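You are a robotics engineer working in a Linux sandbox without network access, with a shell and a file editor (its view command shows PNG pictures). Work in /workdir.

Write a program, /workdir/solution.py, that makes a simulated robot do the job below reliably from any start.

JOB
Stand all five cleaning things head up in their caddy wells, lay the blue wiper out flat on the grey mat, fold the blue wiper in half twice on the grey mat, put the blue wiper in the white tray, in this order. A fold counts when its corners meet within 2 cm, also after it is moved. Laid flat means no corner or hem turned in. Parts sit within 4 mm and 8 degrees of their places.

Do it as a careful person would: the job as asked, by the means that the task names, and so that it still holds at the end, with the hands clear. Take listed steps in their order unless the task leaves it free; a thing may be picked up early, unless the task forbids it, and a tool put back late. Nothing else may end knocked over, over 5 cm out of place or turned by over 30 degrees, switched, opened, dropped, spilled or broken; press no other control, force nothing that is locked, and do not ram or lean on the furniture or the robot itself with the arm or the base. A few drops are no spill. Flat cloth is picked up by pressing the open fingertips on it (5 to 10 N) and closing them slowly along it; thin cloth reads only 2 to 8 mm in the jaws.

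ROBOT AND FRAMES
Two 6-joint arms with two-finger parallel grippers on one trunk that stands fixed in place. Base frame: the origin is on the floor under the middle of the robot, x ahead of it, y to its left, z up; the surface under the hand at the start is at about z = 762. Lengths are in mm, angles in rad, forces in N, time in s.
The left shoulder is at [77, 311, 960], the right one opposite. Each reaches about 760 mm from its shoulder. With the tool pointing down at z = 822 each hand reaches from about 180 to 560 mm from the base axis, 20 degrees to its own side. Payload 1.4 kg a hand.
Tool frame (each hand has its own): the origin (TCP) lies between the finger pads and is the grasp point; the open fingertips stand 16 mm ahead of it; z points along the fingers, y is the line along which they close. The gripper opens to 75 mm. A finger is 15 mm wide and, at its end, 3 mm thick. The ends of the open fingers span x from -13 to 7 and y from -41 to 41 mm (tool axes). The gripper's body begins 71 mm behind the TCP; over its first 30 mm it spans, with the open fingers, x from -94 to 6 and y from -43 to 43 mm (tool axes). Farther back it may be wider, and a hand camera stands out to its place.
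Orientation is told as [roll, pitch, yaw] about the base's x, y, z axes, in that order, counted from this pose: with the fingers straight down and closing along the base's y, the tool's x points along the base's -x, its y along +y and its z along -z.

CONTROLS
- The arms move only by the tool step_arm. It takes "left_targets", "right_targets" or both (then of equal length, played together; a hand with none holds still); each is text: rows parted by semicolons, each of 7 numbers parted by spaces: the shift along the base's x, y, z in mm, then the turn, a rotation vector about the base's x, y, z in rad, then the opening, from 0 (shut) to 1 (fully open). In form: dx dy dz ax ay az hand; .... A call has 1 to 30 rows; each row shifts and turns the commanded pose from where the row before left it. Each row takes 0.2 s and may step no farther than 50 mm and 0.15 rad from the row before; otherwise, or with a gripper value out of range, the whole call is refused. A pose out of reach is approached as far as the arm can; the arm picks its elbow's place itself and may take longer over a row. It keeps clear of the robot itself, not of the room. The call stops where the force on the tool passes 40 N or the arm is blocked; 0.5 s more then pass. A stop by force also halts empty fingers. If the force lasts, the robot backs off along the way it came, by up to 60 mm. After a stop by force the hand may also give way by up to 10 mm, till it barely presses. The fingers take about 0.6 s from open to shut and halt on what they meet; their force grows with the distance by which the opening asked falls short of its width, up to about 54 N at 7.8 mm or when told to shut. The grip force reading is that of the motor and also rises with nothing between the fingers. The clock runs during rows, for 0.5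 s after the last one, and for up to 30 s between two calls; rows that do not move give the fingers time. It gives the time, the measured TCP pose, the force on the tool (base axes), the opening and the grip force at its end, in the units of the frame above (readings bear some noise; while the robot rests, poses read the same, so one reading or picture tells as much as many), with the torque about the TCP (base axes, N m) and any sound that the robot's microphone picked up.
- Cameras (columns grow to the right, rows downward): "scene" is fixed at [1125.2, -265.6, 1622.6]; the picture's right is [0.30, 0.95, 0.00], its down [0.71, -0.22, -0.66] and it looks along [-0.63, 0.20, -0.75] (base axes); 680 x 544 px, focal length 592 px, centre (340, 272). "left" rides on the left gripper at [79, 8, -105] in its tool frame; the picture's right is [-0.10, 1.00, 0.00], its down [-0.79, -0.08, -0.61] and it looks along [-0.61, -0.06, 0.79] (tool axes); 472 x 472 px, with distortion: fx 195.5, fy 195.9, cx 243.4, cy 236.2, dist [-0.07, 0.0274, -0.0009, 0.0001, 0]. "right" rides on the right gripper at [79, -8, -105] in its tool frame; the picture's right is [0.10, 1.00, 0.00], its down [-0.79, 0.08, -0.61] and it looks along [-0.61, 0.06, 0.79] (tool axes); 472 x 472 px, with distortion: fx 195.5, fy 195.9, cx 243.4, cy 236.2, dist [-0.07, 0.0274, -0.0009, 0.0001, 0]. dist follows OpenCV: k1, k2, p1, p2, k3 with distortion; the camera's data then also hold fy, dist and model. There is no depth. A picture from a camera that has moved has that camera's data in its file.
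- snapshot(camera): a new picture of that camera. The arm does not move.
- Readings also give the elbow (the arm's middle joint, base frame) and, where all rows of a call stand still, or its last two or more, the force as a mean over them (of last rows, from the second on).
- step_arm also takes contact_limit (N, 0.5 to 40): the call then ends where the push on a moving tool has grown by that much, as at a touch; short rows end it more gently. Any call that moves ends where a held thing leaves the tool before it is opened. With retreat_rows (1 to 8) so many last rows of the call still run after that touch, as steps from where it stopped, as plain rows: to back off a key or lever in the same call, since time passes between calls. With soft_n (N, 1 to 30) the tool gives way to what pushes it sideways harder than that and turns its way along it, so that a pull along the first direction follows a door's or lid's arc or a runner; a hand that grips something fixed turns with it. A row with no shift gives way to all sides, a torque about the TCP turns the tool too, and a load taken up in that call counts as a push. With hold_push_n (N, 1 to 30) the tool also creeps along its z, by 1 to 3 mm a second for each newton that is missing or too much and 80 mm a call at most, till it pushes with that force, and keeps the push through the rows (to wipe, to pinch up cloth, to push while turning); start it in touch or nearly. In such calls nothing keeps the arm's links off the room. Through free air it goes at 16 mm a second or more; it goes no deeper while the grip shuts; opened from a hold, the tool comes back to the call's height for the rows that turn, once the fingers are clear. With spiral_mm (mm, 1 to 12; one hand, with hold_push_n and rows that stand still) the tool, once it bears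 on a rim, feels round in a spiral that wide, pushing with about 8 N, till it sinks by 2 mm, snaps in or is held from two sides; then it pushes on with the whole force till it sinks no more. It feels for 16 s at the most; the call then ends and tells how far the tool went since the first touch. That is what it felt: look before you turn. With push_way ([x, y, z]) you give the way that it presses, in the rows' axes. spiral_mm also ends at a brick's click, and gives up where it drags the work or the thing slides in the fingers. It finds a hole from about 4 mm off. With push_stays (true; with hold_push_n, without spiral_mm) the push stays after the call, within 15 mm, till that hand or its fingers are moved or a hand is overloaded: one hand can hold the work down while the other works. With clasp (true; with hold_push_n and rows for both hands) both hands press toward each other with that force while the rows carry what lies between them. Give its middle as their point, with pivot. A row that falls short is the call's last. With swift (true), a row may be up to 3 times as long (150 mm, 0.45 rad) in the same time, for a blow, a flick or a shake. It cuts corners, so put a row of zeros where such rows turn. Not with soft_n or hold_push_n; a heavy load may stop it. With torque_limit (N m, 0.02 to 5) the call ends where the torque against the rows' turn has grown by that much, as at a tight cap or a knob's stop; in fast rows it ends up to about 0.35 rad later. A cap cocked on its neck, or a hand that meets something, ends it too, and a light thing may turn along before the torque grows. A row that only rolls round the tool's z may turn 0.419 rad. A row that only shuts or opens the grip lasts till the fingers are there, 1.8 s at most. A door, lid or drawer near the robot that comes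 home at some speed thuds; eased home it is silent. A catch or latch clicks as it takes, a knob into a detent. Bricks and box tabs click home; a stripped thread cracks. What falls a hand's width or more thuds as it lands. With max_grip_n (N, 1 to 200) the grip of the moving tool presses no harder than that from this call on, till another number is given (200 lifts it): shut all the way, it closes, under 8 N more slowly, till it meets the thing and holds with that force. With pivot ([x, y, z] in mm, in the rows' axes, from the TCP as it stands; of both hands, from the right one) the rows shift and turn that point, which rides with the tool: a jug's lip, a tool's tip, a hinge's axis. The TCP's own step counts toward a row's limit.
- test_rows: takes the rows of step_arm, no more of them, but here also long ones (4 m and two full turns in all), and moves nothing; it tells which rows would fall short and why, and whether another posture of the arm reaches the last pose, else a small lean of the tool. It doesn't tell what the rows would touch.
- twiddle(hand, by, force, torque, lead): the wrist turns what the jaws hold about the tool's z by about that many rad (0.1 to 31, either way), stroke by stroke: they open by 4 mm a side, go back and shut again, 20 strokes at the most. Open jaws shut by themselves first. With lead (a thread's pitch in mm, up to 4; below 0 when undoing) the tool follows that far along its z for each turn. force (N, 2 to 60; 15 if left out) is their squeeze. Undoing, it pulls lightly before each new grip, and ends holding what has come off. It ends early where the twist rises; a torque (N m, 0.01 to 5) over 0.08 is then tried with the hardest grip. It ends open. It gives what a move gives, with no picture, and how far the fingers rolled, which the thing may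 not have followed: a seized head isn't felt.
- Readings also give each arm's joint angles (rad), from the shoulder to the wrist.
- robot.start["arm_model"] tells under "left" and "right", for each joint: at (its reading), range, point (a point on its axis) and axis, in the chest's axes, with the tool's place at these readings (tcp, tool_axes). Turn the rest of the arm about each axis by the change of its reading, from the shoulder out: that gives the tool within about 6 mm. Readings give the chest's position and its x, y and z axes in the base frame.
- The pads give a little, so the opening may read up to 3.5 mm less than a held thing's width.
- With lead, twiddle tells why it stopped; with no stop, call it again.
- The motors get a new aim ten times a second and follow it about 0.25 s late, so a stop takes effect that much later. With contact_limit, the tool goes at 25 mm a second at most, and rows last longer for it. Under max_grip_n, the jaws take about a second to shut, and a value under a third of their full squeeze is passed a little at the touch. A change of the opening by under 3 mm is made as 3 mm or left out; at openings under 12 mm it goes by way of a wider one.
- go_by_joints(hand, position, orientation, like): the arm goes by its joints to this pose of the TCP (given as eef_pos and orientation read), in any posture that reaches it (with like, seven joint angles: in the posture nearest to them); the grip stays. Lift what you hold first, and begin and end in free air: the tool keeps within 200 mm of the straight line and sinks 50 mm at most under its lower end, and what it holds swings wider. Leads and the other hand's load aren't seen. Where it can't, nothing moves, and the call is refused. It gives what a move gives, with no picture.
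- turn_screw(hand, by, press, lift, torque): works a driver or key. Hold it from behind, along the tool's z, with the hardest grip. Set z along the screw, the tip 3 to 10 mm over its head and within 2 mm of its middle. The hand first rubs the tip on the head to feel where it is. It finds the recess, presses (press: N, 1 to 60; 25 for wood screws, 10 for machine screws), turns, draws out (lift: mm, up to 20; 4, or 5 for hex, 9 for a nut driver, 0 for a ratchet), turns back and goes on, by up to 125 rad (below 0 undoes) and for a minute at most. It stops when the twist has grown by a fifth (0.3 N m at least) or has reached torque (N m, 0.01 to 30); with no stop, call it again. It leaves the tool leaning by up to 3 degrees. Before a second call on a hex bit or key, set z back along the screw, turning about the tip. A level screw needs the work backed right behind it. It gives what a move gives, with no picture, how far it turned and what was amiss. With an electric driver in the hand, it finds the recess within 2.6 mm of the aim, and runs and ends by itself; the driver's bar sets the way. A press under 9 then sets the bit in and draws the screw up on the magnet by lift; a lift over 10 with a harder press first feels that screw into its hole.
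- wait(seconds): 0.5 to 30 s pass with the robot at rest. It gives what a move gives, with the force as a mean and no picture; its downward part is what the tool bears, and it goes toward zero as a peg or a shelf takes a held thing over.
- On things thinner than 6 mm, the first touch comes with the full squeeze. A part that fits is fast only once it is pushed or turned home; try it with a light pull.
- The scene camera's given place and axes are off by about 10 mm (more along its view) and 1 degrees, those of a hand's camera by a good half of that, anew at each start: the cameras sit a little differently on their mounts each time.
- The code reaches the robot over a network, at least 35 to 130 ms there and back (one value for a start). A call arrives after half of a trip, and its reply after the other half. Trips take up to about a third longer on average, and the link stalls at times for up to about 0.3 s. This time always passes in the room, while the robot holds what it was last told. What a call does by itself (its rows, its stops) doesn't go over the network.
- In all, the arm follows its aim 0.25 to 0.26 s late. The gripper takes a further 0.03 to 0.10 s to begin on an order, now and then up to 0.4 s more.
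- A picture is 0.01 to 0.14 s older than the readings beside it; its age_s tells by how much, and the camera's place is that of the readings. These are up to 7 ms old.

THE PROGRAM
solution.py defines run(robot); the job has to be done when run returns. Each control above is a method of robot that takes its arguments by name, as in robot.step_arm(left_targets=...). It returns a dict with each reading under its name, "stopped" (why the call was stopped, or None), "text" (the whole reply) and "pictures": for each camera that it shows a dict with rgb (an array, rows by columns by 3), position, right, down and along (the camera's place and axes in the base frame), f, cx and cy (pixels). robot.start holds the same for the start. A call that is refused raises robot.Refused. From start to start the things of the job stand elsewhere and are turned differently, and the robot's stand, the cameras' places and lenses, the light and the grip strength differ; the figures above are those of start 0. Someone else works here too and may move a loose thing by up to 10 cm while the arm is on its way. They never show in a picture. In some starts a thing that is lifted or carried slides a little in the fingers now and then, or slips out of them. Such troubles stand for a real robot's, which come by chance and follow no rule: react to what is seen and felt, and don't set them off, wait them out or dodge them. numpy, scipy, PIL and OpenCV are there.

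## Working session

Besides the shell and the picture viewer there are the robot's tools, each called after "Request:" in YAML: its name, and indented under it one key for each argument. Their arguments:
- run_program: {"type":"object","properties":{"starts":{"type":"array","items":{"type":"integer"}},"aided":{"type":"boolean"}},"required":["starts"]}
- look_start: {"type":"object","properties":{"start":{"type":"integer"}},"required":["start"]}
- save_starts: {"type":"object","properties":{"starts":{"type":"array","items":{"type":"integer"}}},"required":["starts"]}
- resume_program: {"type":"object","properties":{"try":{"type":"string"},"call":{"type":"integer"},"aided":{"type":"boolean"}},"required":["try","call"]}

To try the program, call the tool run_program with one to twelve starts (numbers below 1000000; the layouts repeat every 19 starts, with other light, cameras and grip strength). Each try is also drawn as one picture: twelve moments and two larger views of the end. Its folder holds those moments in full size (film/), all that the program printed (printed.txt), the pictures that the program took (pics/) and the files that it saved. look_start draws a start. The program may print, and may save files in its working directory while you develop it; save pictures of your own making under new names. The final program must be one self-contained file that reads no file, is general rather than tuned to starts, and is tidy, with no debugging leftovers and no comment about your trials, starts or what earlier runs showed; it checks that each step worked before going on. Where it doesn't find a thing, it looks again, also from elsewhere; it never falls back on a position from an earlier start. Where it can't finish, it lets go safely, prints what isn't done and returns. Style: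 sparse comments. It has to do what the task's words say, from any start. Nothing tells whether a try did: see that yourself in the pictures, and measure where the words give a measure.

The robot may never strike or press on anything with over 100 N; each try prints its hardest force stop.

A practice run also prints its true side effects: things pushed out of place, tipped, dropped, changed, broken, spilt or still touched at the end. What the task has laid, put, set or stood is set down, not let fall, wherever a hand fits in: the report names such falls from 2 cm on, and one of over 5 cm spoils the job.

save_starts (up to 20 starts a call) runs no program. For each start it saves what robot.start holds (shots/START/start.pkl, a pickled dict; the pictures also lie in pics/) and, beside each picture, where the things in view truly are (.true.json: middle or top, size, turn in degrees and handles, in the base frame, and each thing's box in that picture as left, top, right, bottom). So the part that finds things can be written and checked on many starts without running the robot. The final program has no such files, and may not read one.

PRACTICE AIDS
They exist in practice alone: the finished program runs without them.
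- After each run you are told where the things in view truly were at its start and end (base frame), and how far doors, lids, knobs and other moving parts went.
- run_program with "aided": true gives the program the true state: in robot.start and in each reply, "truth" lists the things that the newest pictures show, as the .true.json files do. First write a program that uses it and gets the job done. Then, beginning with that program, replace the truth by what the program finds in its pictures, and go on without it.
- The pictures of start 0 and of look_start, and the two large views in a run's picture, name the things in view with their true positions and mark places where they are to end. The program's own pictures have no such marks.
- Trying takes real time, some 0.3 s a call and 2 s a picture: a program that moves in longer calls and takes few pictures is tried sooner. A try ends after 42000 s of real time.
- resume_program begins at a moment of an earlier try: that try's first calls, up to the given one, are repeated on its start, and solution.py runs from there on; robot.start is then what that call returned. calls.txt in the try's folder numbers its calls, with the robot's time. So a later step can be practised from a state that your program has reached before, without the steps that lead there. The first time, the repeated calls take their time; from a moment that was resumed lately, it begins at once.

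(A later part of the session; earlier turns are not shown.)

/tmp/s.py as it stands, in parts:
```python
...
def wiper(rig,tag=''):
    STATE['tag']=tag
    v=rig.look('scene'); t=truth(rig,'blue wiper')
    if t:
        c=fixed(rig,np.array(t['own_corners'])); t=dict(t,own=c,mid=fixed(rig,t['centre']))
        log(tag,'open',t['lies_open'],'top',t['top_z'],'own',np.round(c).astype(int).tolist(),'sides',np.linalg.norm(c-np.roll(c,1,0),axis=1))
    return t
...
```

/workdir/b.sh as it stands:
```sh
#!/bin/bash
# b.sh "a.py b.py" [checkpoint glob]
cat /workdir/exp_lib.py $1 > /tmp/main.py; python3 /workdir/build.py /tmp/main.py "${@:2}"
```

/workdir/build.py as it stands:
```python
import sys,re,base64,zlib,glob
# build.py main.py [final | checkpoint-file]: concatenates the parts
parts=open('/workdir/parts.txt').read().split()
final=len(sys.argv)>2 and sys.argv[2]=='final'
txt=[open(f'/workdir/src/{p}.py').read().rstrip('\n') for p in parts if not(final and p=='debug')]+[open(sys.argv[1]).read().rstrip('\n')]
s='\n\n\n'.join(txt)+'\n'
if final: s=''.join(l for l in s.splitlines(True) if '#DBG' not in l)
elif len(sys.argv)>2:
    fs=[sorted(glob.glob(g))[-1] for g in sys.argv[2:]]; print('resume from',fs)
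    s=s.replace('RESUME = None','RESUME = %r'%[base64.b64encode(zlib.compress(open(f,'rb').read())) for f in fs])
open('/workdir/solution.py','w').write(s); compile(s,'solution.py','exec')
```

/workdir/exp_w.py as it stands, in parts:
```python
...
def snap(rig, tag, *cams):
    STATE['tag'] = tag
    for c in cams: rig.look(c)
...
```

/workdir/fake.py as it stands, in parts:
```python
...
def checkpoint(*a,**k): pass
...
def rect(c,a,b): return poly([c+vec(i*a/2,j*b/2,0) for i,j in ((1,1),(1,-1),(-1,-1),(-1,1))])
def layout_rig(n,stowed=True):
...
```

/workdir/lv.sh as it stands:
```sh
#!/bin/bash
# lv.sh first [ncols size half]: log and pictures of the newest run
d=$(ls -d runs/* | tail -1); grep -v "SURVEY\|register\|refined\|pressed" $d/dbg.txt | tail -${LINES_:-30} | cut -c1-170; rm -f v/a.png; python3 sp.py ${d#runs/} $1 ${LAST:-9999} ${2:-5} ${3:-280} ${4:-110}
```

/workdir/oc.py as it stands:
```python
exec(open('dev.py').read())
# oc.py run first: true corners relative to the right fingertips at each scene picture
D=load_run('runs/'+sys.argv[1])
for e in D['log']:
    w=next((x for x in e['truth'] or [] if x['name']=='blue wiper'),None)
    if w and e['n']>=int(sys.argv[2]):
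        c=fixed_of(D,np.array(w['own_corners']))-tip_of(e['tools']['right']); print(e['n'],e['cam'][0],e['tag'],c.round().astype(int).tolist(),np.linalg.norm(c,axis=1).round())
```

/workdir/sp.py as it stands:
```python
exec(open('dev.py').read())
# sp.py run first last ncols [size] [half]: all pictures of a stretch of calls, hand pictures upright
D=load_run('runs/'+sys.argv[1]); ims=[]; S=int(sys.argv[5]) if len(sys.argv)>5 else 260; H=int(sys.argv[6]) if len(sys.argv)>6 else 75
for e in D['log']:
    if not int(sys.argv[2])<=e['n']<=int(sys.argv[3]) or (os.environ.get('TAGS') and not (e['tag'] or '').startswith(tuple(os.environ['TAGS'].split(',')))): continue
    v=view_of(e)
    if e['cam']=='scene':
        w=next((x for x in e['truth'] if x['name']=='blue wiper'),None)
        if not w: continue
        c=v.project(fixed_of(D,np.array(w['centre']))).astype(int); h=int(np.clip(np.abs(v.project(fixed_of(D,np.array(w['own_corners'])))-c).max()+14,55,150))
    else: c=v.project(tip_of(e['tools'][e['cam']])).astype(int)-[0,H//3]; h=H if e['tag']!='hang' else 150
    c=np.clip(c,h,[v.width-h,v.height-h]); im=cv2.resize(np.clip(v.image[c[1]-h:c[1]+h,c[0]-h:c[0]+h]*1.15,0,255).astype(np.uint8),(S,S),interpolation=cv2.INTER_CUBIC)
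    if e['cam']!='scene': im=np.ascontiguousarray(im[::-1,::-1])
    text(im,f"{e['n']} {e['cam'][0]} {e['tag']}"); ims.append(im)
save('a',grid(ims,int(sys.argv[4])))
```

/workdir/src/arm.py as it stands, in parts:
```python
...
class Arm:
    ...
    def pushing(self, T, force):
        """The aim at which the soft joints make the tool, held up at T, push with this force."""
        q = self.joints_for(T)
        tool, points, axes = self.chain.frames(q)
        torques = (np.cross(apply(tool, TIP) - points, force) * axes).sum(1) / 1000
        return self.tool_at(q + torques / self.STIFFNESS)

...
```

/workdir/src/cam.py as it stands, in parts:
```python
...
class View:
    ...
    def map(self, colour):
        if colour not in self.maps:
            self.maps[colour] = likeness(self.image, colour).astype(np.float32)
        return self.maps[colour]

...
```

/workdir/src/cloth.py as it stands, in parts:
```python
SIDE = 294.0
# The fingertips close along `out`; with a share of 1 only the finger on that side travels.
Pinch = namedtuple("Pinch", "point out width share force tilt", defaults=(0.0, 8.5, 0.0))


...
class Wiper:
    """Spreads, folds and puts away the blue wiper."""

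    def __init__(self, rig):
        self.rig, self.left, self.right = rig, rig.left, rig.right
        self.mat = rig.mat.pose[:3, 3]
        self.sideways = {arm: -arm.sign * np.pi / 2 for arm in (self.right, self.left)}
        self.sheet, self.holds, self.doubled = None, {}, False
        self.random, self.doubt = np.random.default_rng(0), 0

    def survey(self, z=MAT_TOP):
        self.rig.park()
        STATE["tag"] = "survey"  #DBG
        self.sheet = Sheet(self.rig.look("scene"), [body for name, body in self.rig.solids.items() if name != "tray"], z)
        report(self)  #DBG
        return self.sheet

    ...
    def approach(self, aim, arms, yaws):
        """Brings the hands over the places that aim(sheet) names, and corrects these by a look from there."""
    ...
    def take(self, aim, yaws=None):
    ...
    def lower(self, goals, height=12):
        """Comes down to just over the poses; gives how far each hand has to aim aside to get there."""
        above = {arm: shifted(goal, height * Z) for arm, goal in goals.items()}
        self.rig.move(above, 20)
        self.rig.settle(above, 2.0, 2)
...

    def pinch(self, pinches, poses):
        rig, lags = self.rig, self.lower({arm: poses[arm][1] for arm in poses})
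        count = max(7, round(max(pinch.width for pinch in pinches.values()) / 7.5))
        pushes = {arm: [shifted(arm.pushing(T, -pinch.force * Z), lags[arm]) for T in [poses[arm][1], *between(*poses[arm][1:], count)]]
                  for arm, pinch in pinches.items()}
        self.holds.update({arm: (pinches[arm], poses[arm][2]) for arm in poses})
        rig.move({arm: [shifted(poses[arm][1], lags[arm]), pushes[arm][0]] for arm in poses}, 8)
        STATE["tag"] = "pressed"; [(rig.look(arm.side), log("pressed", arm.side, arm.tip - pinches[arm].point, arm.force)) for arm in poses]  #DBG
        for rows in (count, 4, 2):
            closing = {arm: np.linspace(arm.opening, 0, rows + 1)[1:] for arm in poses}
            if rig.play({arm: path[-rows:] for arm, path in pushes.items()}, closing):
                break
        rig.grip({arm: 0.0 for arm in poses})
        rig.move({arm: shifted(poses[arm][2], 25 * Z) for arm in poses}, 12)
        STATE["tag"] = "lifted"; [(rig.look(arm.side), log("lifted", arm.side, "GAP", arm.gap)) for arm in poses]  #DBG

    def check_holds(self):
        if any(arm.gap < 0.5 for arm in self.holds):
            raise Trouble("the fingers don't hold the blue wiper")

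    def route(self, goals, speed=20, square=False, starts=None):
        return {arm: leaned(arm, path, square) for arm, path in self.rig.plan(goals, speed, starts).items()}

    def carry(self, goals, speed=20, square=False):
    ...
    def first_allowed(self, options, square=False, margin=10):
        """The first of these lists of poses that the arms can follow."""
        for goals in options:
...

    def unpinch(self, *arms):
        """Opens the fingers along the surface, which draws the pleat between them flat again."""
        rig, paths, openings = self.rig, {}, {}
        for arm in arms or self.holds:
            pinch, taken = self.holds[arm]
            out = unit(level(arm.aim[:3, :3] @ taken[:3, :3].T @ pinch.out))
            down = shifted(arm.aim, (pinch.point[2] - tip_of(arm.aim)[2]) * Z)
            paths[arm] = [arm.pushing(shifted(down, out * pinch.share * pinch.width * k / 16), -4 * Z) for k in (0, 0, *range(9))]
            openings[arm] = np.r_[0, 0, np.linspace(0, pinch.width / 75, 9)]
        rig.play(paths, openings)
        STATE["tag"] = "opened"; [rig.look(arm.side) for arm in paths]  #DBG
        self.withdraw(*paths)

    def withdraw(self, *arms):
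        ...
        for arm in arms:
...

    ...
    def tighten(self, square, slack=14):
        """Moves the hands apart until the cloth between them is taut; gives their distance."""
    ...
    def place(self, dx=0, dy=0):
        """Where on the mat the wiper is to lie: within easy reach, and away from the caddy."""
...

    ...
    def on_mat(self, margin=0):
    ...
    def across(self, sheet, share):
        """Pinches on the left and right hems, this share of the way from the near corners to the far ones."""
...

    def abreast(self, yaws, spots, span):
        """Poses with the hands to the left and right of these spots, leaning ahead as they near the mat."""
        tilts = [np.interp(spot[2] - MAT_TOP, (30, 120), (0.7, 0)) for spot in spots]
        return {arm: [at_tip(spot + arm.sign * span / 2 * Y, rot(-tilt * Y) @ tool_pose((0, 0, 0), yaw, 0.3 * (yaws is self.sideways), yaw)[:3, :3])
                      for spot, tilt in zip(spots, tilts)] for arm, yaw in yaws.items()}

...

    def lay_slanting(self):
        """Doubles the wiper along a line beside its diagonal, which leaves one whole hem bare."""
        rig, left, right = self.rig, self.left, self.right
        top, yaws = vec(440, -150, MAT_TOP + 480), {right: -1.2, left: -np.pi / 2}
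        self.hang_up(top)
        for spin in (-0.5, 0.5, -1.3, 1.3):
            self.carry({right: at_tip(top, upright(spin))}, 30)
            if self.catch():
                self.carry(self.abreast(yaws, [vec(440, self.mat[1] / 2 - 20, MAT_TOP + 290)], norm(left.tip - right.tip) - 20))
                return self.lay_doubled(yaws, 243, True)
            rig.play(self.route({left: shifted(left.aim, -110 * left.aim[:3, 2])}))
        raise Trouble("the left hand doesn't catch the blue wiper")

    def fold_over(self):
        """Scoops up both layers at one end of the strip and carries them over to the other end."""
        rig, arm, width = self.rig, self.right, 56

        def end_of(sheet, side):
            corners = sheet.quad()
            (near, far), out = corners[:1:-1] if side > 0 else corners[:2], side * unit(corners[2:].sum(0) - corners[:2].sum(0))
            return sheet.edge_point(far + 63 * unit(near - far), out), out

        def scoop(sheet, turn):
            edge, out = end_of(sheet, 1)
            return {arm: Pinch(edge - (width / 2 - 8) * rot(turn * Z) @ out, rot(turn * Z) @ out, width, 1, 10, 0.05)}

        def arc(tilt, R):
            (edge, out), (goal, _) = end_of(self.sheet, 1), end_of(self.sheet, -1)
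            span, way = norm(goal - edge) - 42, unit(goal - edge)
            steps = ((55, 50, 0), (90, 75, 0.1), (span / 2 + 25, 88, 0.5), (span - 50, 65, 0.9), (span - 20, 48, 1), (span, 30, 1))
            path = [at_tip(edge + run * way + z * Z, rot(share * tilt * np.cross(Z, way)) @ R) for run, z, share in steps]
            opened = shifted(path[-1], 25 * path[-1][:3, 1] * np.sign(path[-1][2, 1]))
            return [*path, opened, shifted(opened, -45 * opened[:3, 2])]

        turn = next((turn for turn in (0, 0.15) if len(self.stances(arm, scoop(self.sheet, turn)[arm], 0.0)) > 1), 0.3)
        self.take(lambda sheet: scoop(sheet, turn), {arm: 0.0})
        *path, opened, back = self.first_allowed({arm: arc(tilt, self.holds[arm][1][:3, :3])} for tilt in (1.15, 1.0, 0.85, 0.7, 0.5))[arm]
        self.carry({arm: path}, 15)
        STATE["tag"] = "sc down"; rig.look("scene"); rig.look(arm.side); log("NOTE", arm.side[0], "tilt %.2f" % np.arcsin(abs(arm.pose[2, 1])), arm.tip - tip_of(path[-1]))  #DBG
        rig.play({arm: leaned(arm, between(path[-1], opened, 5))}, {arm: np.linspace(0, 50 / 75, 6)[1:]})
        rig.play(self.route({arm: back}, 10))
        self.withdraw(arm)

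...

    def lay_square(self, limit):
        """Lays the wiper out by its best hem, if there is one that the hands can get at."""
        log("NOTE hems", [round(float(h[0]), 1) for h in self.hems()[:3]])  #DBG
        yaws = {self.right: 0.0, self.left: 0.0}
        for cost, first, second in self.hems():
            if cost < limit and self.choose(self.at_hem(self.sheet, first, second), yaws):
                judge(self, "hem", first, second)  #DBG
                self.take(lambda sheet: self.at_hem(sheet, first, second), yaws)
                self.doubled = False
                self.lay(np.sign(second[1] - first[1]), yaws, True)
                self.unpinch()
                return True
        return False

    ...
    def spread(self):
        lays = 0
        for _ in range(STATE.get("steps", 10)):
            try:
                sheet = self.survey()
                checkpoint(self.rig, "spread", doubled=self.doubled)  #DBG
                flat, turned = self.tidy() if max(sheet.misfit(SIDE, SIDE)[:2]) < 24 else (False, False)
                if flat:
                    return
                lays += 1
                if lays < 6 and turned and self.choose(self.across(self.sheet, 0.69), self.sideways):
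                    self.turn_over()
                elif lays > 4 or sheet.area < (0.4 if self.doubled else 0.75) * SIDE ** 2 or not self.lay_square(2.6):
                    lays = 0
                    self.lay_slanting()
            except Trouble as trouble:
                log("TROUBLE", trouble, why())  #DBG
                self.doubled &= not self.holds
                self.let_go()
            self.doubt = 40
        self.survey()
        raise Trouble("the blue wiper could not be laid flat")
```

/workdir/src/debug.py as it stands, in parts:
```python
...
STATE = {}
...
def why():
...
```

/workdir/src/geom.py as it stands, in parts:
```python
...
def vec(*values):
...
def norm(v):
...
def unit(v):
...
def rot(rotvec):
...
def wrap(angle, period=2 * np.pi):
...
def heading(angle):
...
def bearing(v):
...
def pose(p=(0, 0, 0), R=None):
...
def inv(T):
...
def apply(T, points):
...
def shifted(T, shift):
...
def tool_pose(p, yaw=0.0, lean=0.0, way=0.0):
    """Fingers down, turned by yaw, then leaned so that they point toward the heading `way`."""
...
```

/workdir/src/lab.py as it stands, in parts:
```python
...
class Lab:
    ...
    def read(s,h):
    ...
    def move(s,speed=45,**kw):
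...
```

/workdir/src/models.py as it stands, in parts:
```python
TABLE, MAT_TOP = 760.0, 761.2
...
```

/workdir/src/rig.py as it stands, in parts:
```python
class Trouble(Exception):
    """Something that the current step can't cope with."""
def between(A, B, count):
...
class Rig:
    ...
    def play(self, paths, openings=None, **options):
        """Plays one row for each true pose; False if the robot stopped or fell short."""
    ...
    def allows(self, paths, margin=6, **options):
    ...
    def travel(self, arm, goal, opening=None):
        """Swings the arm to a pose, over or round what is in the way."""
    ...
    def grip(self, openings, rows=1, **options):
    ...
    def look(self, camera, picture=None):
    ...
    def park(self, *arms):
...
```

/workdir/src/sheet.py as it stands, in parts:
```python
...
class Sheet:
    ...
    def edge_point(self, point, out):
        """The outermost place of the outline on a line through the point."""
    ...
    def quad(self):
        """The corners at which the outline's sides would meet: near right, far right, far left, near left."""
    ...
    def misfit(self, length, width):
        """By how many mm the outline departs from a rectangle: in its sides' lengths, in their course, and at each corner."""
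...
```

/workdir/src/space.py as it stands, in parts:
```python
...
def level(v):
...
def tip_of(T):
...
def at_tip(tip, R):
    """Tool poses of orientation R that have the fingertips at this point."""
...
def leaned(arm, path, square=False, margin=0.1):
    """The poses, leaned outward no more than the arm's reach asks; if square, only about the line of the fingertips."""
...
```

```bash
cd /workdir; TAGS=tent,before,under,shut,arc,opened,survey ./lv.sh 153 9 180 75; python3 oc.py 088_start7 163 | tail -9
```

```text
[274 #168] NOTE under [ 3.3 -3.3  3.4] [-0.9 -3.6  3.8]
[275 #170] NOTE under [ 1.2 -0.5  3. ] [-0.6 -1.8  2.6]
[276 #172] NOTE under [ 0.7 -0.6  2.9] [-0.9 -5.1  4.4]
[279 #175] GAP 1.8
[287 #179] NOTE z axis [ 5.5  1.  -8.3] [  0.2 -43.4  46.4]
[295 #184] PAIRS quarter [ 3.  3. 13.  4. 10. 12.] xy [ 3.  3. 13.  4. 10. 12.] rel [[0, 0, 2], [2, 2, 2], [-2, 2, 4], [5, 12, 2]]
[295 #184] NOTE sides [154. 145. 148. 150.] [7. 4. 1. 8. 8. 9.]
[318 #197] stopped None ["row 3 (row 3: the arm would meet the robot's body; short by 11.0 mm and 0.0 rad)"]
[320 #200] stopped None ["row 1 (row 1: the arm would meet the robot's body; short by 4.0 mm and 0.0 rad)"]
[320 #201] NOTE under [-24.5   1.4  23.1] [ 0.1 -0.3  1.1]
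[321 #202] stopped None ["row 2 (row 2: the arm would meet the robot's body; short by 4.0 mm and 0.0 rad)"]
[321 #203] NOTE under [-29.8   1.6  20.1] [ 0.2 -3.9  0.5]
[322 #204] stopped None ["row 1 (row 1: the arm would meet the robot's body; short by 4.0 mm and 0.0 rad)"]
[322 #205] NOTE under [-32.9   1.8  19.7] [ 0.2 -0.9  0.1]
[324 #206] stopped None ["row 1 (row 1: the arm would meet the robot's body; short by 42.0 mm and 0.017 rad)"]
[325 #208] GAP 0.0
[325 #208] TROUBLE there is no room to lay the blue wiper down r reach 0.15 23/24 j5 beam -13 room -13 alcohol dispenser apart 32
190 r pressed [[-9, 30, -3], [-7, 32, -4], [-11, 32, -2], [-4, 42, -4]] [31. 33. 34. 42.]
192 r tent [[-8, 15, -3], [-6, 18, -4], [-11, 16, -3], [-5, 26, -4]] [17. 19. 19. 27.]
194 r left [[-9, 32, -47], [-7, 33, -47], [-12, 35, -46], [-4, 46, -47]] [57. 58. 59. 66.]
196 s left [[17, 26, -80], [19, 27, -80], [14, 29, -79], [23, 40, -80]] [85. 86. 85. 92.]
199 r before [[14, 27, -51], [16, 28, -51], [10, 30, -50], [19, 41, -51]] [59. 60. 59. 68.]
201 r under [[13, 27, -50], [15, 28, -50], [10, 30, -49], [19, 41, -50]] [59. 59. 58. 68.]
203 r under [[7, 27, -47], [9, 28, -47], [4, 30, -46], [13, 41, -47]] [55. 56. 55. 64.]
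205 r under [[6, 27, -47], [8, 28, -47], [3, 30, -46], [12, 41, -47]] [54. 55. 55. 63.]
208 r shut [[6, 26, -47], [8, 27, -47], [2, 29, -46], [11, 40, -47]] [54. 55. 55. 63.]
```

View /workdir/v/a.png

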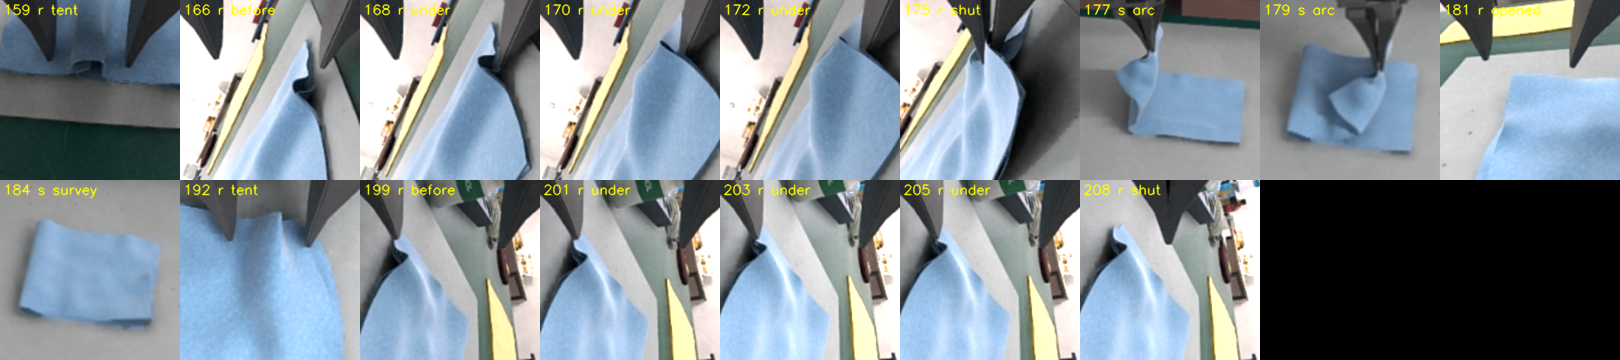

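```bash
cd /workdir; cat > exp_y.py <<'EOF'
def into_tray(w):
    rig, R = w.rig, w.right
    tray = rig.solids['tray'].pose; floor = vec(*tray[:2, 3], TABLE + 4)
    q = w.sheet.quad(); way = unit(q[1] + q[2] - q[0] - q[3]); along = np.cross(Z, way)
    Wiper.pinch = eased
    w.take(lambda sheet: {R: Pinch(sheet.edge_point(q[3] - FROM * along, -way) + 15 * way + 2 * Z, along, PINCH, 0, 9)}, {R: 0.0}); snap(rig, 'arc', 'scene')
    at = lambda tip, way, lean: at_tip(tip, tool_pose((0, 0, 0), bearing(way), lean, bearing(way))[:3, :3])
    rise = [at(R.tip + run * way + z * Z, way, lean) for run, z, lean in ((15, 40, 0.2), (70, 160, 0.4))]
    def lay(turn, nearer):
        way = heading(wrap(4 * bearing(tray[:3, 0])) / 4 + turn); end = floor + (SIDE / 4 - FROM) / 2 * np.cross(Z, way) - (SIDE / 4 - 15 + nearer) * way
        return {R: [R.aim, *rise] + [at(end + back * way + z * Z, way, 0.3) for back, z in ((135, 185), (135, 135), (70, 100), (20, 45), (0, 10))]}
    path = w.first_allowed((lay(turn, nearer) for nearer in (6, 14, 22) for turn in (0, -0.2, 0.2)), True, 2)[R]
    for a, b in ((1, 3), (3, 5), (5, 6), (6, 7), (7, 8)):
        w.carry({R: path[a:b]}, 15, True); snap(rig, 'arc', 'scene')
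    pinch, taken = w.holds[R]; w.holds[R] = pinch._replace(point=floor + 2 * Z), taken
    w.unpinch()
FROM, PINCH = 55, 66
EOF
./b.sh "exp_w.py exp_x.py exp_y.py" runs/088_start7/cp_0184_quarter.pkl
```

```text
resume from ['runs/088_start7/cp_0184_quarter.pkl']
```

Request:
resume_program:
  try: "088_start7"
  call: 184
  aided: true

```text
start 7: the program ran to its end; ended at 341 s after 31 calls; force stops 0; side effects: none; picture: runs/089_start7/film.png
truly, at the start (base frame, mm): cleaning caddy middle [527.0, 471.0, 778.0], turned -147.0 degrees; alcohol dispenser middle [405.0, 338.0, 806.0], turned -57.0 degrees; swab tube middle [371.0, 465.0, 803.0], turned -90.0 degrees; flux pen middle [244.0, 432.0, 777.0], turned 0.0 degrees; board brush middle [288.0, 425.0, 776.0], turned -3.0 degrees; cleaning gel bottle middle [229.0, 342.0, 804.0], turned -93.0 degrees; blue wiper middle [313.0, -239.0, 779.0], its own corners [[264.0, -199.0, 761.0], [279.0, -318.0, 770.0], [318.0, -296.0, 789.0], [380.0, -165.0, 761.0]], 27% lying open; grey mat top [405.0, 100.0, 762.0], turned -90.0 degrees; wiper tray top [618.0, -209.0, 764.0], turned -77.0 degrees; white tray middle [618.0, -209.0, 772.0], turned -77.0 degrees
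truly, at the end (base frame, mm): cleaning caddy middle [527.0, 471.0, 778.0], turned -147.0 degrees; alcohol dispenser middle [405.0, 338.0, 806.0], turned -57.0 degrees; swab tube middle [371.0, 465.0, 803.0], turned -90.0 degrees; flux pen middle [244.0, 432.0, 777.0], turned 0.0 degrees; board brush middle [288.0, 425.0, 776.0], turned -3.0 degrees; cleaning gel bottle middle [229.0, 342.0, 804.0], turned -93.0 degrees; blue wiper middle [610.0, -250.0, 770.0], its own corners [[523.0, -222.0, 765.0], [526.0, -220.0, 765.0], [522.0, -215.0, 768.0], [525.0, -220.0, 766.0]], 24% lying open; grey mat top [405.0, 100.0, 762.0], turned -90.0 degrees; wiper tray top [618.0, -210.0, 764.0], turned -77.0 degrees
```

```bash
cd /workdir; TAGS=tent,lifted,arc,opened,survey ./lv.sh 186 6 240 90; python3 oc.py 089_start7 163 | tail -13
```

```text
[310 #194] NOTE eased [ 0.3 -0.2  7.2] [3.1 4.9 1. ] 37.8
[314 #198] lifted right GAP 8.6
[341 #215] PAIRS tray [4. 8. 3. 7. 1. 6.] xy [4. 7. 3. 6. 1. 6.] rel [[0, 0, 4], [3, 2, 4], [-1, 7, 7], [2, 2, 5]]
[341 #215] NOTE sides [165. 146. 150. 113.] [34.  7.  3. 10.  5.  4.]
187 r hover [[-16, 41, -67], [-14, 43, -67], [-18, 43, -65], [-11, 54, -67]] [81. 81. 81. 87.]
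190 r pressed [[-11, 46, -3], [-8, 48, -4], [-12, 48, -2], [-5, 58, -3]] [47. 49. 49. 58.]
192 r tent [[-12, 31, -3], [-9, 33, -4], [-13, 32, -2], [-7, 43, -3]] [33. 34. 34. 44.]
194 r eased [[-13, 32, -7], [-10, 35, -7], [-15, 30, -5], [-8, 44, -7]] [35. 37. 34. 45.]
198 r lifted [[-13, 23, -20], [-10, 25, -20], [-15, 15, -11], [-9, 25, -19]] [34. 34. 24. 33.]
199 s arc [[-13, 23, -20], [-10, 25, -20], [-15, 15, -11], [-9, 25, -19]] [34. 34. 24. 33.]
201 s arc [[-2, 10, -38], [4, 9, -40], [-9, 10, -24], [0, 11, -35]] [39. 41. 27. 36.]
204 s arc [[-21, 14, -35], [-16, 15, -38], [-24, 13, -18], [-19, 15, -32]] [44. 44. 33. 41.]
206 s arc [[-24, 1, -32], [-20, 1, -37], [-25, 7, -15], [-24, 8, -30]] [40. 42. 29. 39.]
208 s arc [[-29, 8, -26], [-26, 10, -30], [-25, 9, -9], [-26, 14, -23]] [39. 40. 27. 37.]
210 s arc [[-26, 24, -11], [-24, 26, -11], [-22, 14, -2], [-24, 24, -9]] [37. 37. 26. 35.]
212 r opened [[-31, 18, -5], [-28, 21, -5], [-32, 27, 0], [-29, 20, -4]] [37. 35. 42. 36.]
215 s survey [[249, 228, -231], [252, 230, -231], [248, 235, -228], [251, 230, -230]] [409. 412. 410. 411.]
```

View /workdir/v/a.png

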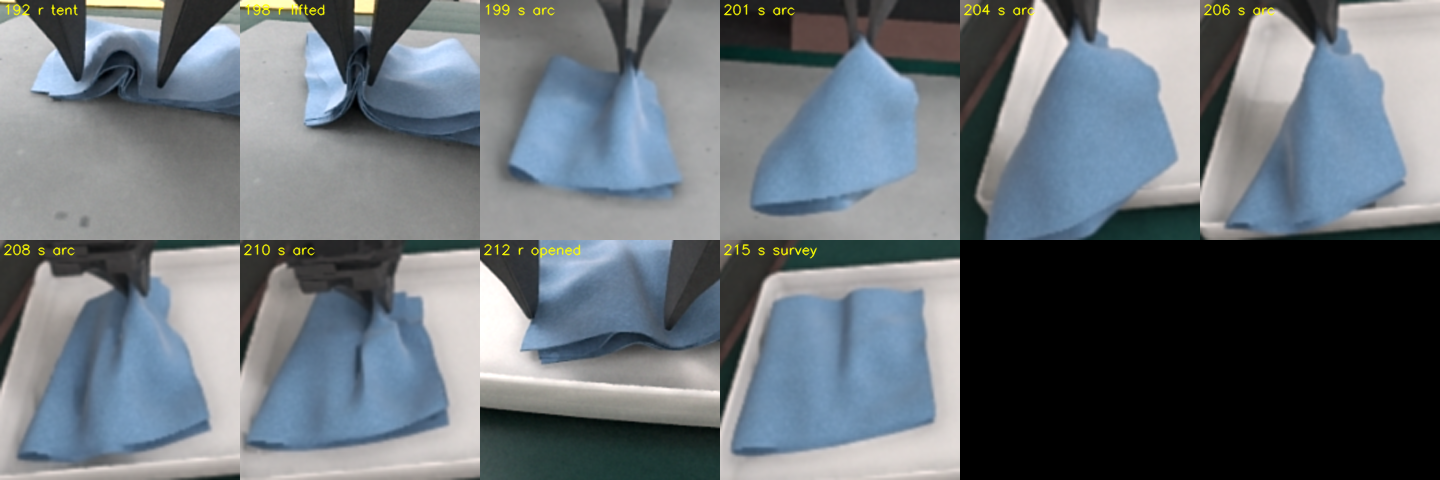

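```bash
cd /workdir; cat ed.py; cp src/cloth.py old/cloth_057.py
python3 - <<'EOF'
s=open('src/cloth.py').read()
def cut(a,b,new=''):
    global s
    i=s.index(a); j=s.index(b,i); s=s[:i]+new+s[j:]
def sub(a,b):
    global s
    assert s.count(a)==1,(a,s.count(a)); s=s.replace(a,b)
sub('''only the finger on that side travels.
Pinch = namedtuple("Pinch", "point out width share force tilt", defaults=(0.0, 8.5, 0.0))''','''only the finger on that side travels.
# They stop pressing down when the gap has shrunk to `rest`.
Pinch = namedtuple("Pinch", "point out width share force tilt rest", defaults=(0.0, 8.5, 0.0, 0.0))''')
sub('"""Spreads, folds and puts away the blue wiper."""','"""Handles the blue wiper and lays it out flat."""')
cut("    def pinch(self","    def check_holds",'''    def gather(self, pinches, poses):
        """Presses the fingertips on the cloth and closes them along it, so that it rises between them."""
        rig, lags = self.rig, self.lower({arm: poses[arm][1] for arm in poses})
        count = max(5 if pinch.rest else 7 for pinch in pinches.values())
        # Rows without any shift would wait for the fingers.
        pushes = {arm: [shifted(arm.pushing(T, -pinch.force * Z), lags[arm] - k % 2 * 0.2 * Z)
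                        for k, T in enumerate([poses[arm][1], *between(*poses[arm][1:], count)])] for arm, pinch in pinches.items()}
        rig.move({arm: [shifted(poses[arm][1], lags[arm]), pushes[arm][0]] for arm in poses}, 8)
        STATE["tag"] = "pressed"; [(rig.look(arm.side), log("pressed", arm.side, arm.tip - pinches[arm].point, arm.force)) for arm in poses]  #DBG
        for rows in (count, 4, 2):
            closing = {arm: np.linspace(arm.opening, pinches[arm].rest / 75, rows + 1)[1:] for arm in poses}
            if rig.play({arm: path[-rows:] for arm, path in pushes.items()}, closing):
                break
        eased = {arm: shifted(poses[arm][2], lags[arm] + 7 * Z) for arm in poses if pinches[arm].rest}
        if eased:
            STATE["tag"] = "tent"; [rig.look(arm.side) for arm in poses]  #DBG
            rig.move(eased, 10)

    def pinch(self, pinches, poses):
        self.gather(pinches, poses)
        self.holds.update({arm: (pinches[arm], poses[arm][2]) for arm in poses})
        self.rig.grip({arm: 0.0 for arm in poses}, 3 if any(arm.opening for arm in poses) else 1)
        self.rig.move({arm: shifted(poses[arm][2], 25 * Z) for arm in poses}, 12)
        STATE["tag"] = "lifted"; [(self.rig.look(arm.side), log("lifted", arm.side, "GAP", arm.gap)) for arm in poses]  #DBG

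''')
cut("    def abreast(","    def lay_slanting",'''    def abreast(self, yaws, spots, span, tilt=0.7):
        """Poses with the hands to the left and right of these spots, tilted ahead as they near the mat."""
        tilts = [np.interp(spot[2] - MAT_TOP, (30, 120), (tilt, 0)) for spot in spots]
        return {arm: [at_tip(spot + arm.sign * span / 2 * Y, rot(-tilt * Y) @ tool_pose((0, 0, 0), yaw, 0.3 * (yaws is self.sideways), yaw)[:3, :3])
                      for spot, tilt in zip(spots, tilts)] for arm, yaw in yaws.items()}

    def lay_doubled(self, yaws, drop, way=-1):
        """Draws the hanging wiper taut and lays it down doubled along the line between the hands, going ahead (1) or back (-1)."""
        def lay(drag, end):
            steps = ((drop + drag, drop + 7), (drop + drag - 80, drop - 21), (drag - 35, 40), (drag - 70, 20), (0, 8))
            spots = np.array([end + vec(-way * back, 0, z) for back, z in steps])
            if slanting:
                # A corner hangs beyond each hand: the left one is trailed out sideways, the right one is kept off the mat.
                spots += [(0, 20, 0), (0, 20, 0), (0, 20, 25), (0, -5, 15), (0, -40, 3)]
            paths = self.abreast(yaws, spots, span, 0.7 if way < 0 else -0.4)
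            paths[self.right] = [shifted(T, slanting * z * Z) for T, z in zip(paths[self.right], (0, 0, 25, 40, 52))]
            return {arm: [*path, shifted(path[-1], vec(10 * (way > 0), 45 * arm.sign, 7))] for arm, path in paths.items()}

        slanting, span = yaws is not self.sideways, self.tighten(False) + 5
        STATE["tag"] = "hang"; self.rig.look("scene")  #DBG
        x = max(self.mat[0] - 170, 315) if way < 0 else max(self.mat[0] - 120, 325) + drop
        end = vec(x, min(self.place()[1], self.mat[1] - np.clip(self.mat[1] / 2, -12, 42 if way < 0 else 28)), MAT_TOP)
        shifts = itertools.product((110, 95, 80, 60), (0, 15, 30, 50), (0, 15, -10, 30, -30, 55, -55) if way < 0 else (0, -10, 15, 30))
        paths = self.first_allowed((lay(drag, end + vec(-way * dx, dy, 0)) for drag, dx, dy in shifts), False, 4)
        self.carry({arm: path[:-1] for arm, path in paths.items()}, 18)
        STATE["tag"] = "down"; self.rig.look("scene")  #DBG
        if slanting:
            self.rig.grip({self.right: 0.5}, 4)
        self.rig.play(self.route({arm: [arm.aim, path[-1]] for arm, path in paths.items()}, 8), {arm: max(0.2, arm.opening) for arm in paths})
        self.withdraw(*yaws)
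        self.doubled = way < 0

    def lay_ridge(self, share, way=-1):
        self.take(lambda sheet: self.across(sheet, share), self.sideways)
        middle = level(self.left.tip + self.right.tip) / 2 + (MAT_TOP + share * SIDE + 10) * Z
        self.carry(self.abreast(self.sideways, [middle], norm(self.left.tip - self.right.tip)))
        self.lay_doubled(self.sideways, share * SIDE - 21, way)

''')
sub("self.lay_doubled(yaws, 243, True)","self.lay_doubled(yaws, 243)")
cut("    def fold_over","    def lay_square")
sub('range(STATE.get("steps", 10))','range(8)')
sub('''    def unpinch(self, *arms):''','''    def unpinch(self):''')
sub("for arm in arms or self.holds:","for arm in self.holds:")
sub('''    def route(self, goals, speed=20''','''    def route(self, goals, speed=20''')
open('src/cloth.py','w').write(s)
EOF
cat > src/folds.py <<'EOF'
def tilted(tip, way, tilt, lean, gap=0):
    """Jaws across a level hem, tilted to point `way` and leaned along the hem, with the lower finger at this point."""
    yaw = bearing(way) - np.pi / 2
    T = at_tip(tip, rot(tilt * np.cross(way, Z)) @ tool_pose((0, 0, 0), yaw, lean, yaw)[:3, :3])
    return shifted(T, gap / 2 * T[:3, 1])


class Folder(Wiper):
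    """Folds the blue wiper and puts it away."""

    def check(self, length, width, z, what):
        size, stray, blunt = self.survey(z).misfit(length, width)
        pairs(self, what); log("NOTE misfit", round(size), round(stray), blunt.round(), self.on_mat()); checkpoint(self.rig, what.split()[1])  #DBG
        if size > 21 or stray > 16 or blunt.max() > 18 or not self.on_mat():
            raise Trouble(f"{what} came out askew")

    def fold_once(self):
        """Lifts the wiper by its middle line and lays it down with the hems toward the robot."""
        self.lay_ridge(0.5, 1)
        self.check(SIDE, SIDE / 2, MAT_TOP + 2, "the first fold")

    def slide_under(self, edge, way, lean):
        """Slides the right hand's lower finger under a raised hem and clamps the hem flat."""
        rig, arm = self.rig, self.right
        low = lambda run, z: tilted(edge + run * way + z * Z, way, 1.2, lean, 56)
        rig.travel(arm, low(-25, 50), 56 / 75)
        lag = self.lower({arm: low(-20, 0)})[arm]
        STATE["tag"] = "before"; rig.look("right")  #DBG
        for runs in ((-16, -10, 4), (16,), (20,)):
            rig.move({arm: [shifted(arm.pushing(low(run, 3), -1.5 * Z), lag) for run in runs]}, 6)
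            lag -= level(arm.tip - tip_of(low(runs[-1], 3)))
        STATE["tag"] = "under"; rig.look("right"); log("NOTE under", lean, arm.tip - tip_of(low(20, 3)), arm.force)  #DBG
        self.holds[arm] = None
        rig.play({arm: between(low(23, 3), tilted(edge + 28 * way + 22 * Z, way, 1.05, lean), 7)}, {arm: np.linspace(arm.opening, 0, 8)[1:]})
        rig.grip({arm: 0.0})
        STATE["tag"] = "shut"; rig.look("right"); log("NOTE clamp", arm.gap)  #DBG

    def fold_again(self):
        """Raises the right end of the strip in a ripple, takes it there and turns it over like a page."""
        rig, arm = self.rig, self.right
        near_right, far_right, far_left, near_left = self.sheet.quad()
        way = unit(far_left + near_left - far_right - near_right)
        along = np.cross(way, Z)
        goal = self.sheet.edge_point(near_left + 63 * along, way)
        edge_of = lambda sheet: sheet.edge_point(near_right + 63 * along, -way)

        def arc(edge, lean):
            span = norm(goal - edge)
            steps = ((50, 55, 0.8), (95, 90, 0.5), (150, 100, 0.2), (span - 87, 80, 0), (span - 42, 45, 0))
            return [tilted(edge + run * unit(goal - edge) + z * Z, way, tilt, lean) for run, z, tilt in steps]

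        def free(lean):
            lows = [tilted(edge_of(self.sheet) + run * way + 3 * Z, way, 1.2, lean, 56) for run in (-25, 20)]
            return rig.allows({arm: lows}, 3, gap=56) and rig.allows({arm: leaned(arm, arc(edge_of(self.sheet), lean))}, gap=45)

        lean = next(filter(free, (0.5, 0.65, 0.8, 0.35, 0.95)), None)
        if lean is None:
            raise Trouble("there is no room for the second fold")
        pinches, poses = self.approach(lambda sheet: {arm: Pinch(edge_of(sheet) + 12 * way, along, 70, force=9, rest=42)}, [arm], None)
        self.gather(pinches, poses)
        rig.move({arm: poses[arm][0]}, 12)
        edge = pinches[arm].point - 12 * way
        self.slide_under(edge, way, lean)
        self.carry({arm: arc(edge, lean)}, 15)
        STATE["tag"] = "arc"; rig.look("scene"); log("NOTE z axis", arm.pose[:3, 2] * 10, arm.tip - goal)  #DBG
        rig.play({arm: leaned(arm, between(arm.aim, shifted(arm.aim, 20 * way + 10 * Z), 4))}, {arm: np.linspace(0.15, 0.6, 4)})
        self.withdraw(arm)
        self.check(SIDE / 2, SIDE / 2, MAT_TOP + 4, "the second fold")

    def put_away(self):
        """Pinches all four layers beside their corners, which keeps these together, and trails the packet into the tray."""
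        rig, arm, tray = self.rig, self.right, self.rig.solids["tray"].pose
        near_right, far_right, far_left, near_left = self.sheet.quad()
        way = unit(far_right + far_left - near_right - near_left)
        along, floor = np.cross(Z, way), vec(*tray[:2, 3], TABLE + 4)
        at = lambda tip, way, lean: at_tip(tip, tool_pose((0, 0, 0), bearing(way), lean, bearing(way))[:3, :3])

        def lay(turn, nearer):
            way = heading(wrap(4 * bearing(tray[:3, 0])) / 4 + turn)
            end = floor + 35 * np.cross(Z, way) - (SIDE / 4 - 15 + nearer) * way
            return {arm: [arm.aim, *rise] + [at(end + back * way + z * Z, way, 0.3) for back, z in ((135, 185), (135, 135), (70, 100), (20, 45), (0, 10))]}

        for depth in (15, 21, 27):
            self.take(lambda sheet: {arm: Pinch(sheet.edge_point(near_left - 58 * along, -way) + depth * way + 3 * Z, along, 66, force=9, rest=38)}, {arm: 0.0})
            if arm.gap > 4:
                break
            self.unpinch()
        else:
            raise Trouble("the fingers don't get all layers of the blue wiper")
        rise = [at(arm.tip + run * way + z * Z, way, lean) for run, z, lean in ((15, 40, 0.2), (70, 160, 0.4))]
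        self.carry(self.first_allowed((lay(turn, nearer) for nearer in (0, 8, 16) for turn in (0, -0.2, 0.2)), True, 2), 15, True)
        STATE["tag"] = "arc"; rig.look("scene")  #DBG
        self.unpinch()
        ring = self.survey(TABLE + 8).ring
        pairs(self, "tray"); log("NOTE in tray", apply(inv(tray), ring)[:, :2].min(0), apply(inv(tray), ring)[:, :2].max(0))  #DBG
        if np.abs(apply(inv(tray), ring)[:, :2]).max() > 118:
            raise Trouble("the blue wiper isn't in the tray")
EOF
echo "geom debug kin cam shape models arm space rig sheet cloth folds" > parts.txt
cat > exp_c.py <<'EOF'
def main(rig):
    w = Folder(rig)
    try:
        w.spread(); checkpoint(rig, 'flat')
        w.fold_once(); w.fold_again(); w.put_away(); log('DONE')
    except Trouble as t: log('TROUBLE', t, why())
EOF
cat > t_f.py <<'EOF'
exec(open('fake.py').read())
msgs=[]
def log(*a): msgs.append(' '.join(map(str,a)))
def pairs(*a): pass
Folder.check=lambda *a: None
for n in map(int,sys.argv[1:]):
    rig=layout_rig(n); w=Folder(rig); rig.park(); msgs.clear(); rig.robot.taut=270
    try:
        w.sheet=rect(w.place(),294,294); st='one'; orig=w.withdraw
        def wd(*arms): w.mid=(w.left.tip+w.right.tip)/2; w.last=w.right.aim; orig(*arms)
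        w.withdraw=wd
        w.fold_once(); c=vec(w.mid[0]-10+21-73.5,w.mid[1],MAT_TOP); rig.park(); rig.robot.taut=None
        w.sheet=rect(c,147,294); st='two'; w.fold_again(); rig.park()
        w.sheet=rect(c+73.5*Y,147,147); st='tray'; f=rig.robot.reply
        def rep(): r=f(); r['right_finger_gap']=max(8,r['right_finger_gap']); return r
        rig.robot.reply=rep; w.survey=lambda z: rect(rig.solids['tray'].pose[:3,3],147,147); w.put_away()
        print(n,'ok',(c-w.mat)[:2].round(),[m[5:32] for m in msgs if 'z axis' in m],[m[11:15] for m in msgs if 'under' in m],(w.last[:3,2]*10).round(),apply(inv(rig.solids['tray'].pose),tip_of(w.last)).round(),round(rig.robot.t))
    except Trouble as t: print(n,st,t,why())
EOF
(python3 t_f.py 0 1 2 3 4 5 6 7 8 9 > /tmp/a & python3 t_f.py 10 11 12 13 14 15 16 17 18 > /tmp/b; wait; cat /tmp/a /tmp/b)
```

```text
import re
class Ed:
    def __init__(s,f): s.f='/workdir/src/'+f; s.s=open(s.f).read()
    def sub(s,a,b):
        assert s.s.count(a)==1,(s.s.count(a),a); s.s=s.s.replace(a,b)
    def method(s,name,new):
        m=re.search(r'(    @staticmethod\n)?    def %s\(.*?(?=\n    def |\n    @|\n\n\n|\Z)'%name,s.s,re.S); assert m,name
        rest=s.s[m.end():]; s.s=s.s[:m.start()]+(new.rstrip('\n')+('' if rest.startswith('\n\n') else '\n') if new else '')+(rest if new else rest[1:])
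    def save(s): open(s.f,'w').write(s.s)
0 ok [-46.  12.] ['z axis [ 4.8  -0.   -8.77] '] ['0.5 '] [  2.   0. -10.] [-36. -71. -10.] 106
1 ok [-47. -28.] ['z axis [ 4.79  0.   -8.78] '] ['0.5 '] [  2.   0. -10.] [-39. -71. -12.] 102
2 ok [-36. -28.] ['z axis [ 4.79  0.   -8.78] '] ['0.5 '] [  2.  -0. -10.] [-35. -71.  -9.] 106
3 ok [ -6. -25.] ['z axis [ 4.8   0.   -8.77] '] ['0.5 '] [  2.   0. -10.] [-34. -71. -12.] 107
4 ok [-46. -28.] ['z axis [ 4.8  -0.   -8.77] '] ['0.5 '] [  2.   0. -10.] [-34. -71. -14.] 107
5 ok [-47. -28.] ['z axis [ 4.8  -0.   -8.77] '] ['0.5 '] [  2.  -0. -10.] [-35. -72. -13.] 106
6 ok [ -6. -28.] ['z axis [ 4.8  -0.   -8.77] '] ['0.5 '] [  3.   0. -10.] [-36. -71.  -8.] 104
7 tray the hands can't get at the blue wiper r reach 0.24 22/23 j3 beam 100 room 100 alcohol dispenser apart 178
8 ok [-46. -28.] ['z axis [ 4.8  -0.   -8.77] '] ['0.5 '] [  2.   0. -10.] [-34. -71. -12.] 106
9 ok [-47. -28.] ['z axis [ 5.05  0.36 -8.63] '] ['0.5 '] [  2.  -0. -10.] [-33. -71. -11.] 109
10 ok [-46. -28.] ['z axis [ 4.8   0.   -8.77] '] ['0.5 '] [  2.   0. -10.] [-36. -71. -10.] 105
11 ok [-6. -0.] ['z axis [ 4.8   0.   -8.77] '] ['0.5 '] [  2.   0. -10.] [-36. -71. -11.] 106
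12 one there is no room to lay the blue wiper down r reach 0.26 6/10 j3 beam 55 room 42 tray; l reach 0.28 9/10 j3 beam 55 room -12 alcohol dispenser apart 119
13 ok [-47. -28.] ['z axis [ 4.8  -0.   -8.77] '] ['0.5 '] [ 3. -0. -9.] [-33. -74. -17.] 107
14 ok [-37. -38.] ['z axis [ 4.8  -0.   -8.77] '] ['0.5 '] [  3.  -0. -10.] [-34. -71.  -8.] 107
15 ok [-47. -25.] ['z axis [ 4.8   0.   -8.77] '] ['0.5 '] [  2.   0. -10.] [-34. -71. -14.] 107
16 ok [-46.  12.] ['z axis [ 4.8  -0.   -8.77] '] ['0.5 '] [  2.   0. -10.] [-37. -71. -13.] 106
17 ok [-6. 12.] ['z axis [ 4.8   0.   -8.77] '] ['0.5 '] [  2.   0. -10.] [-38. -71.  -9.] 105
18 ok [-62. -28.] ['z axis [ 4.79 -0.   -8.78] '] ['0.5 '] [  2.  -0. -10.] [-36. -71. -11.] 103
```

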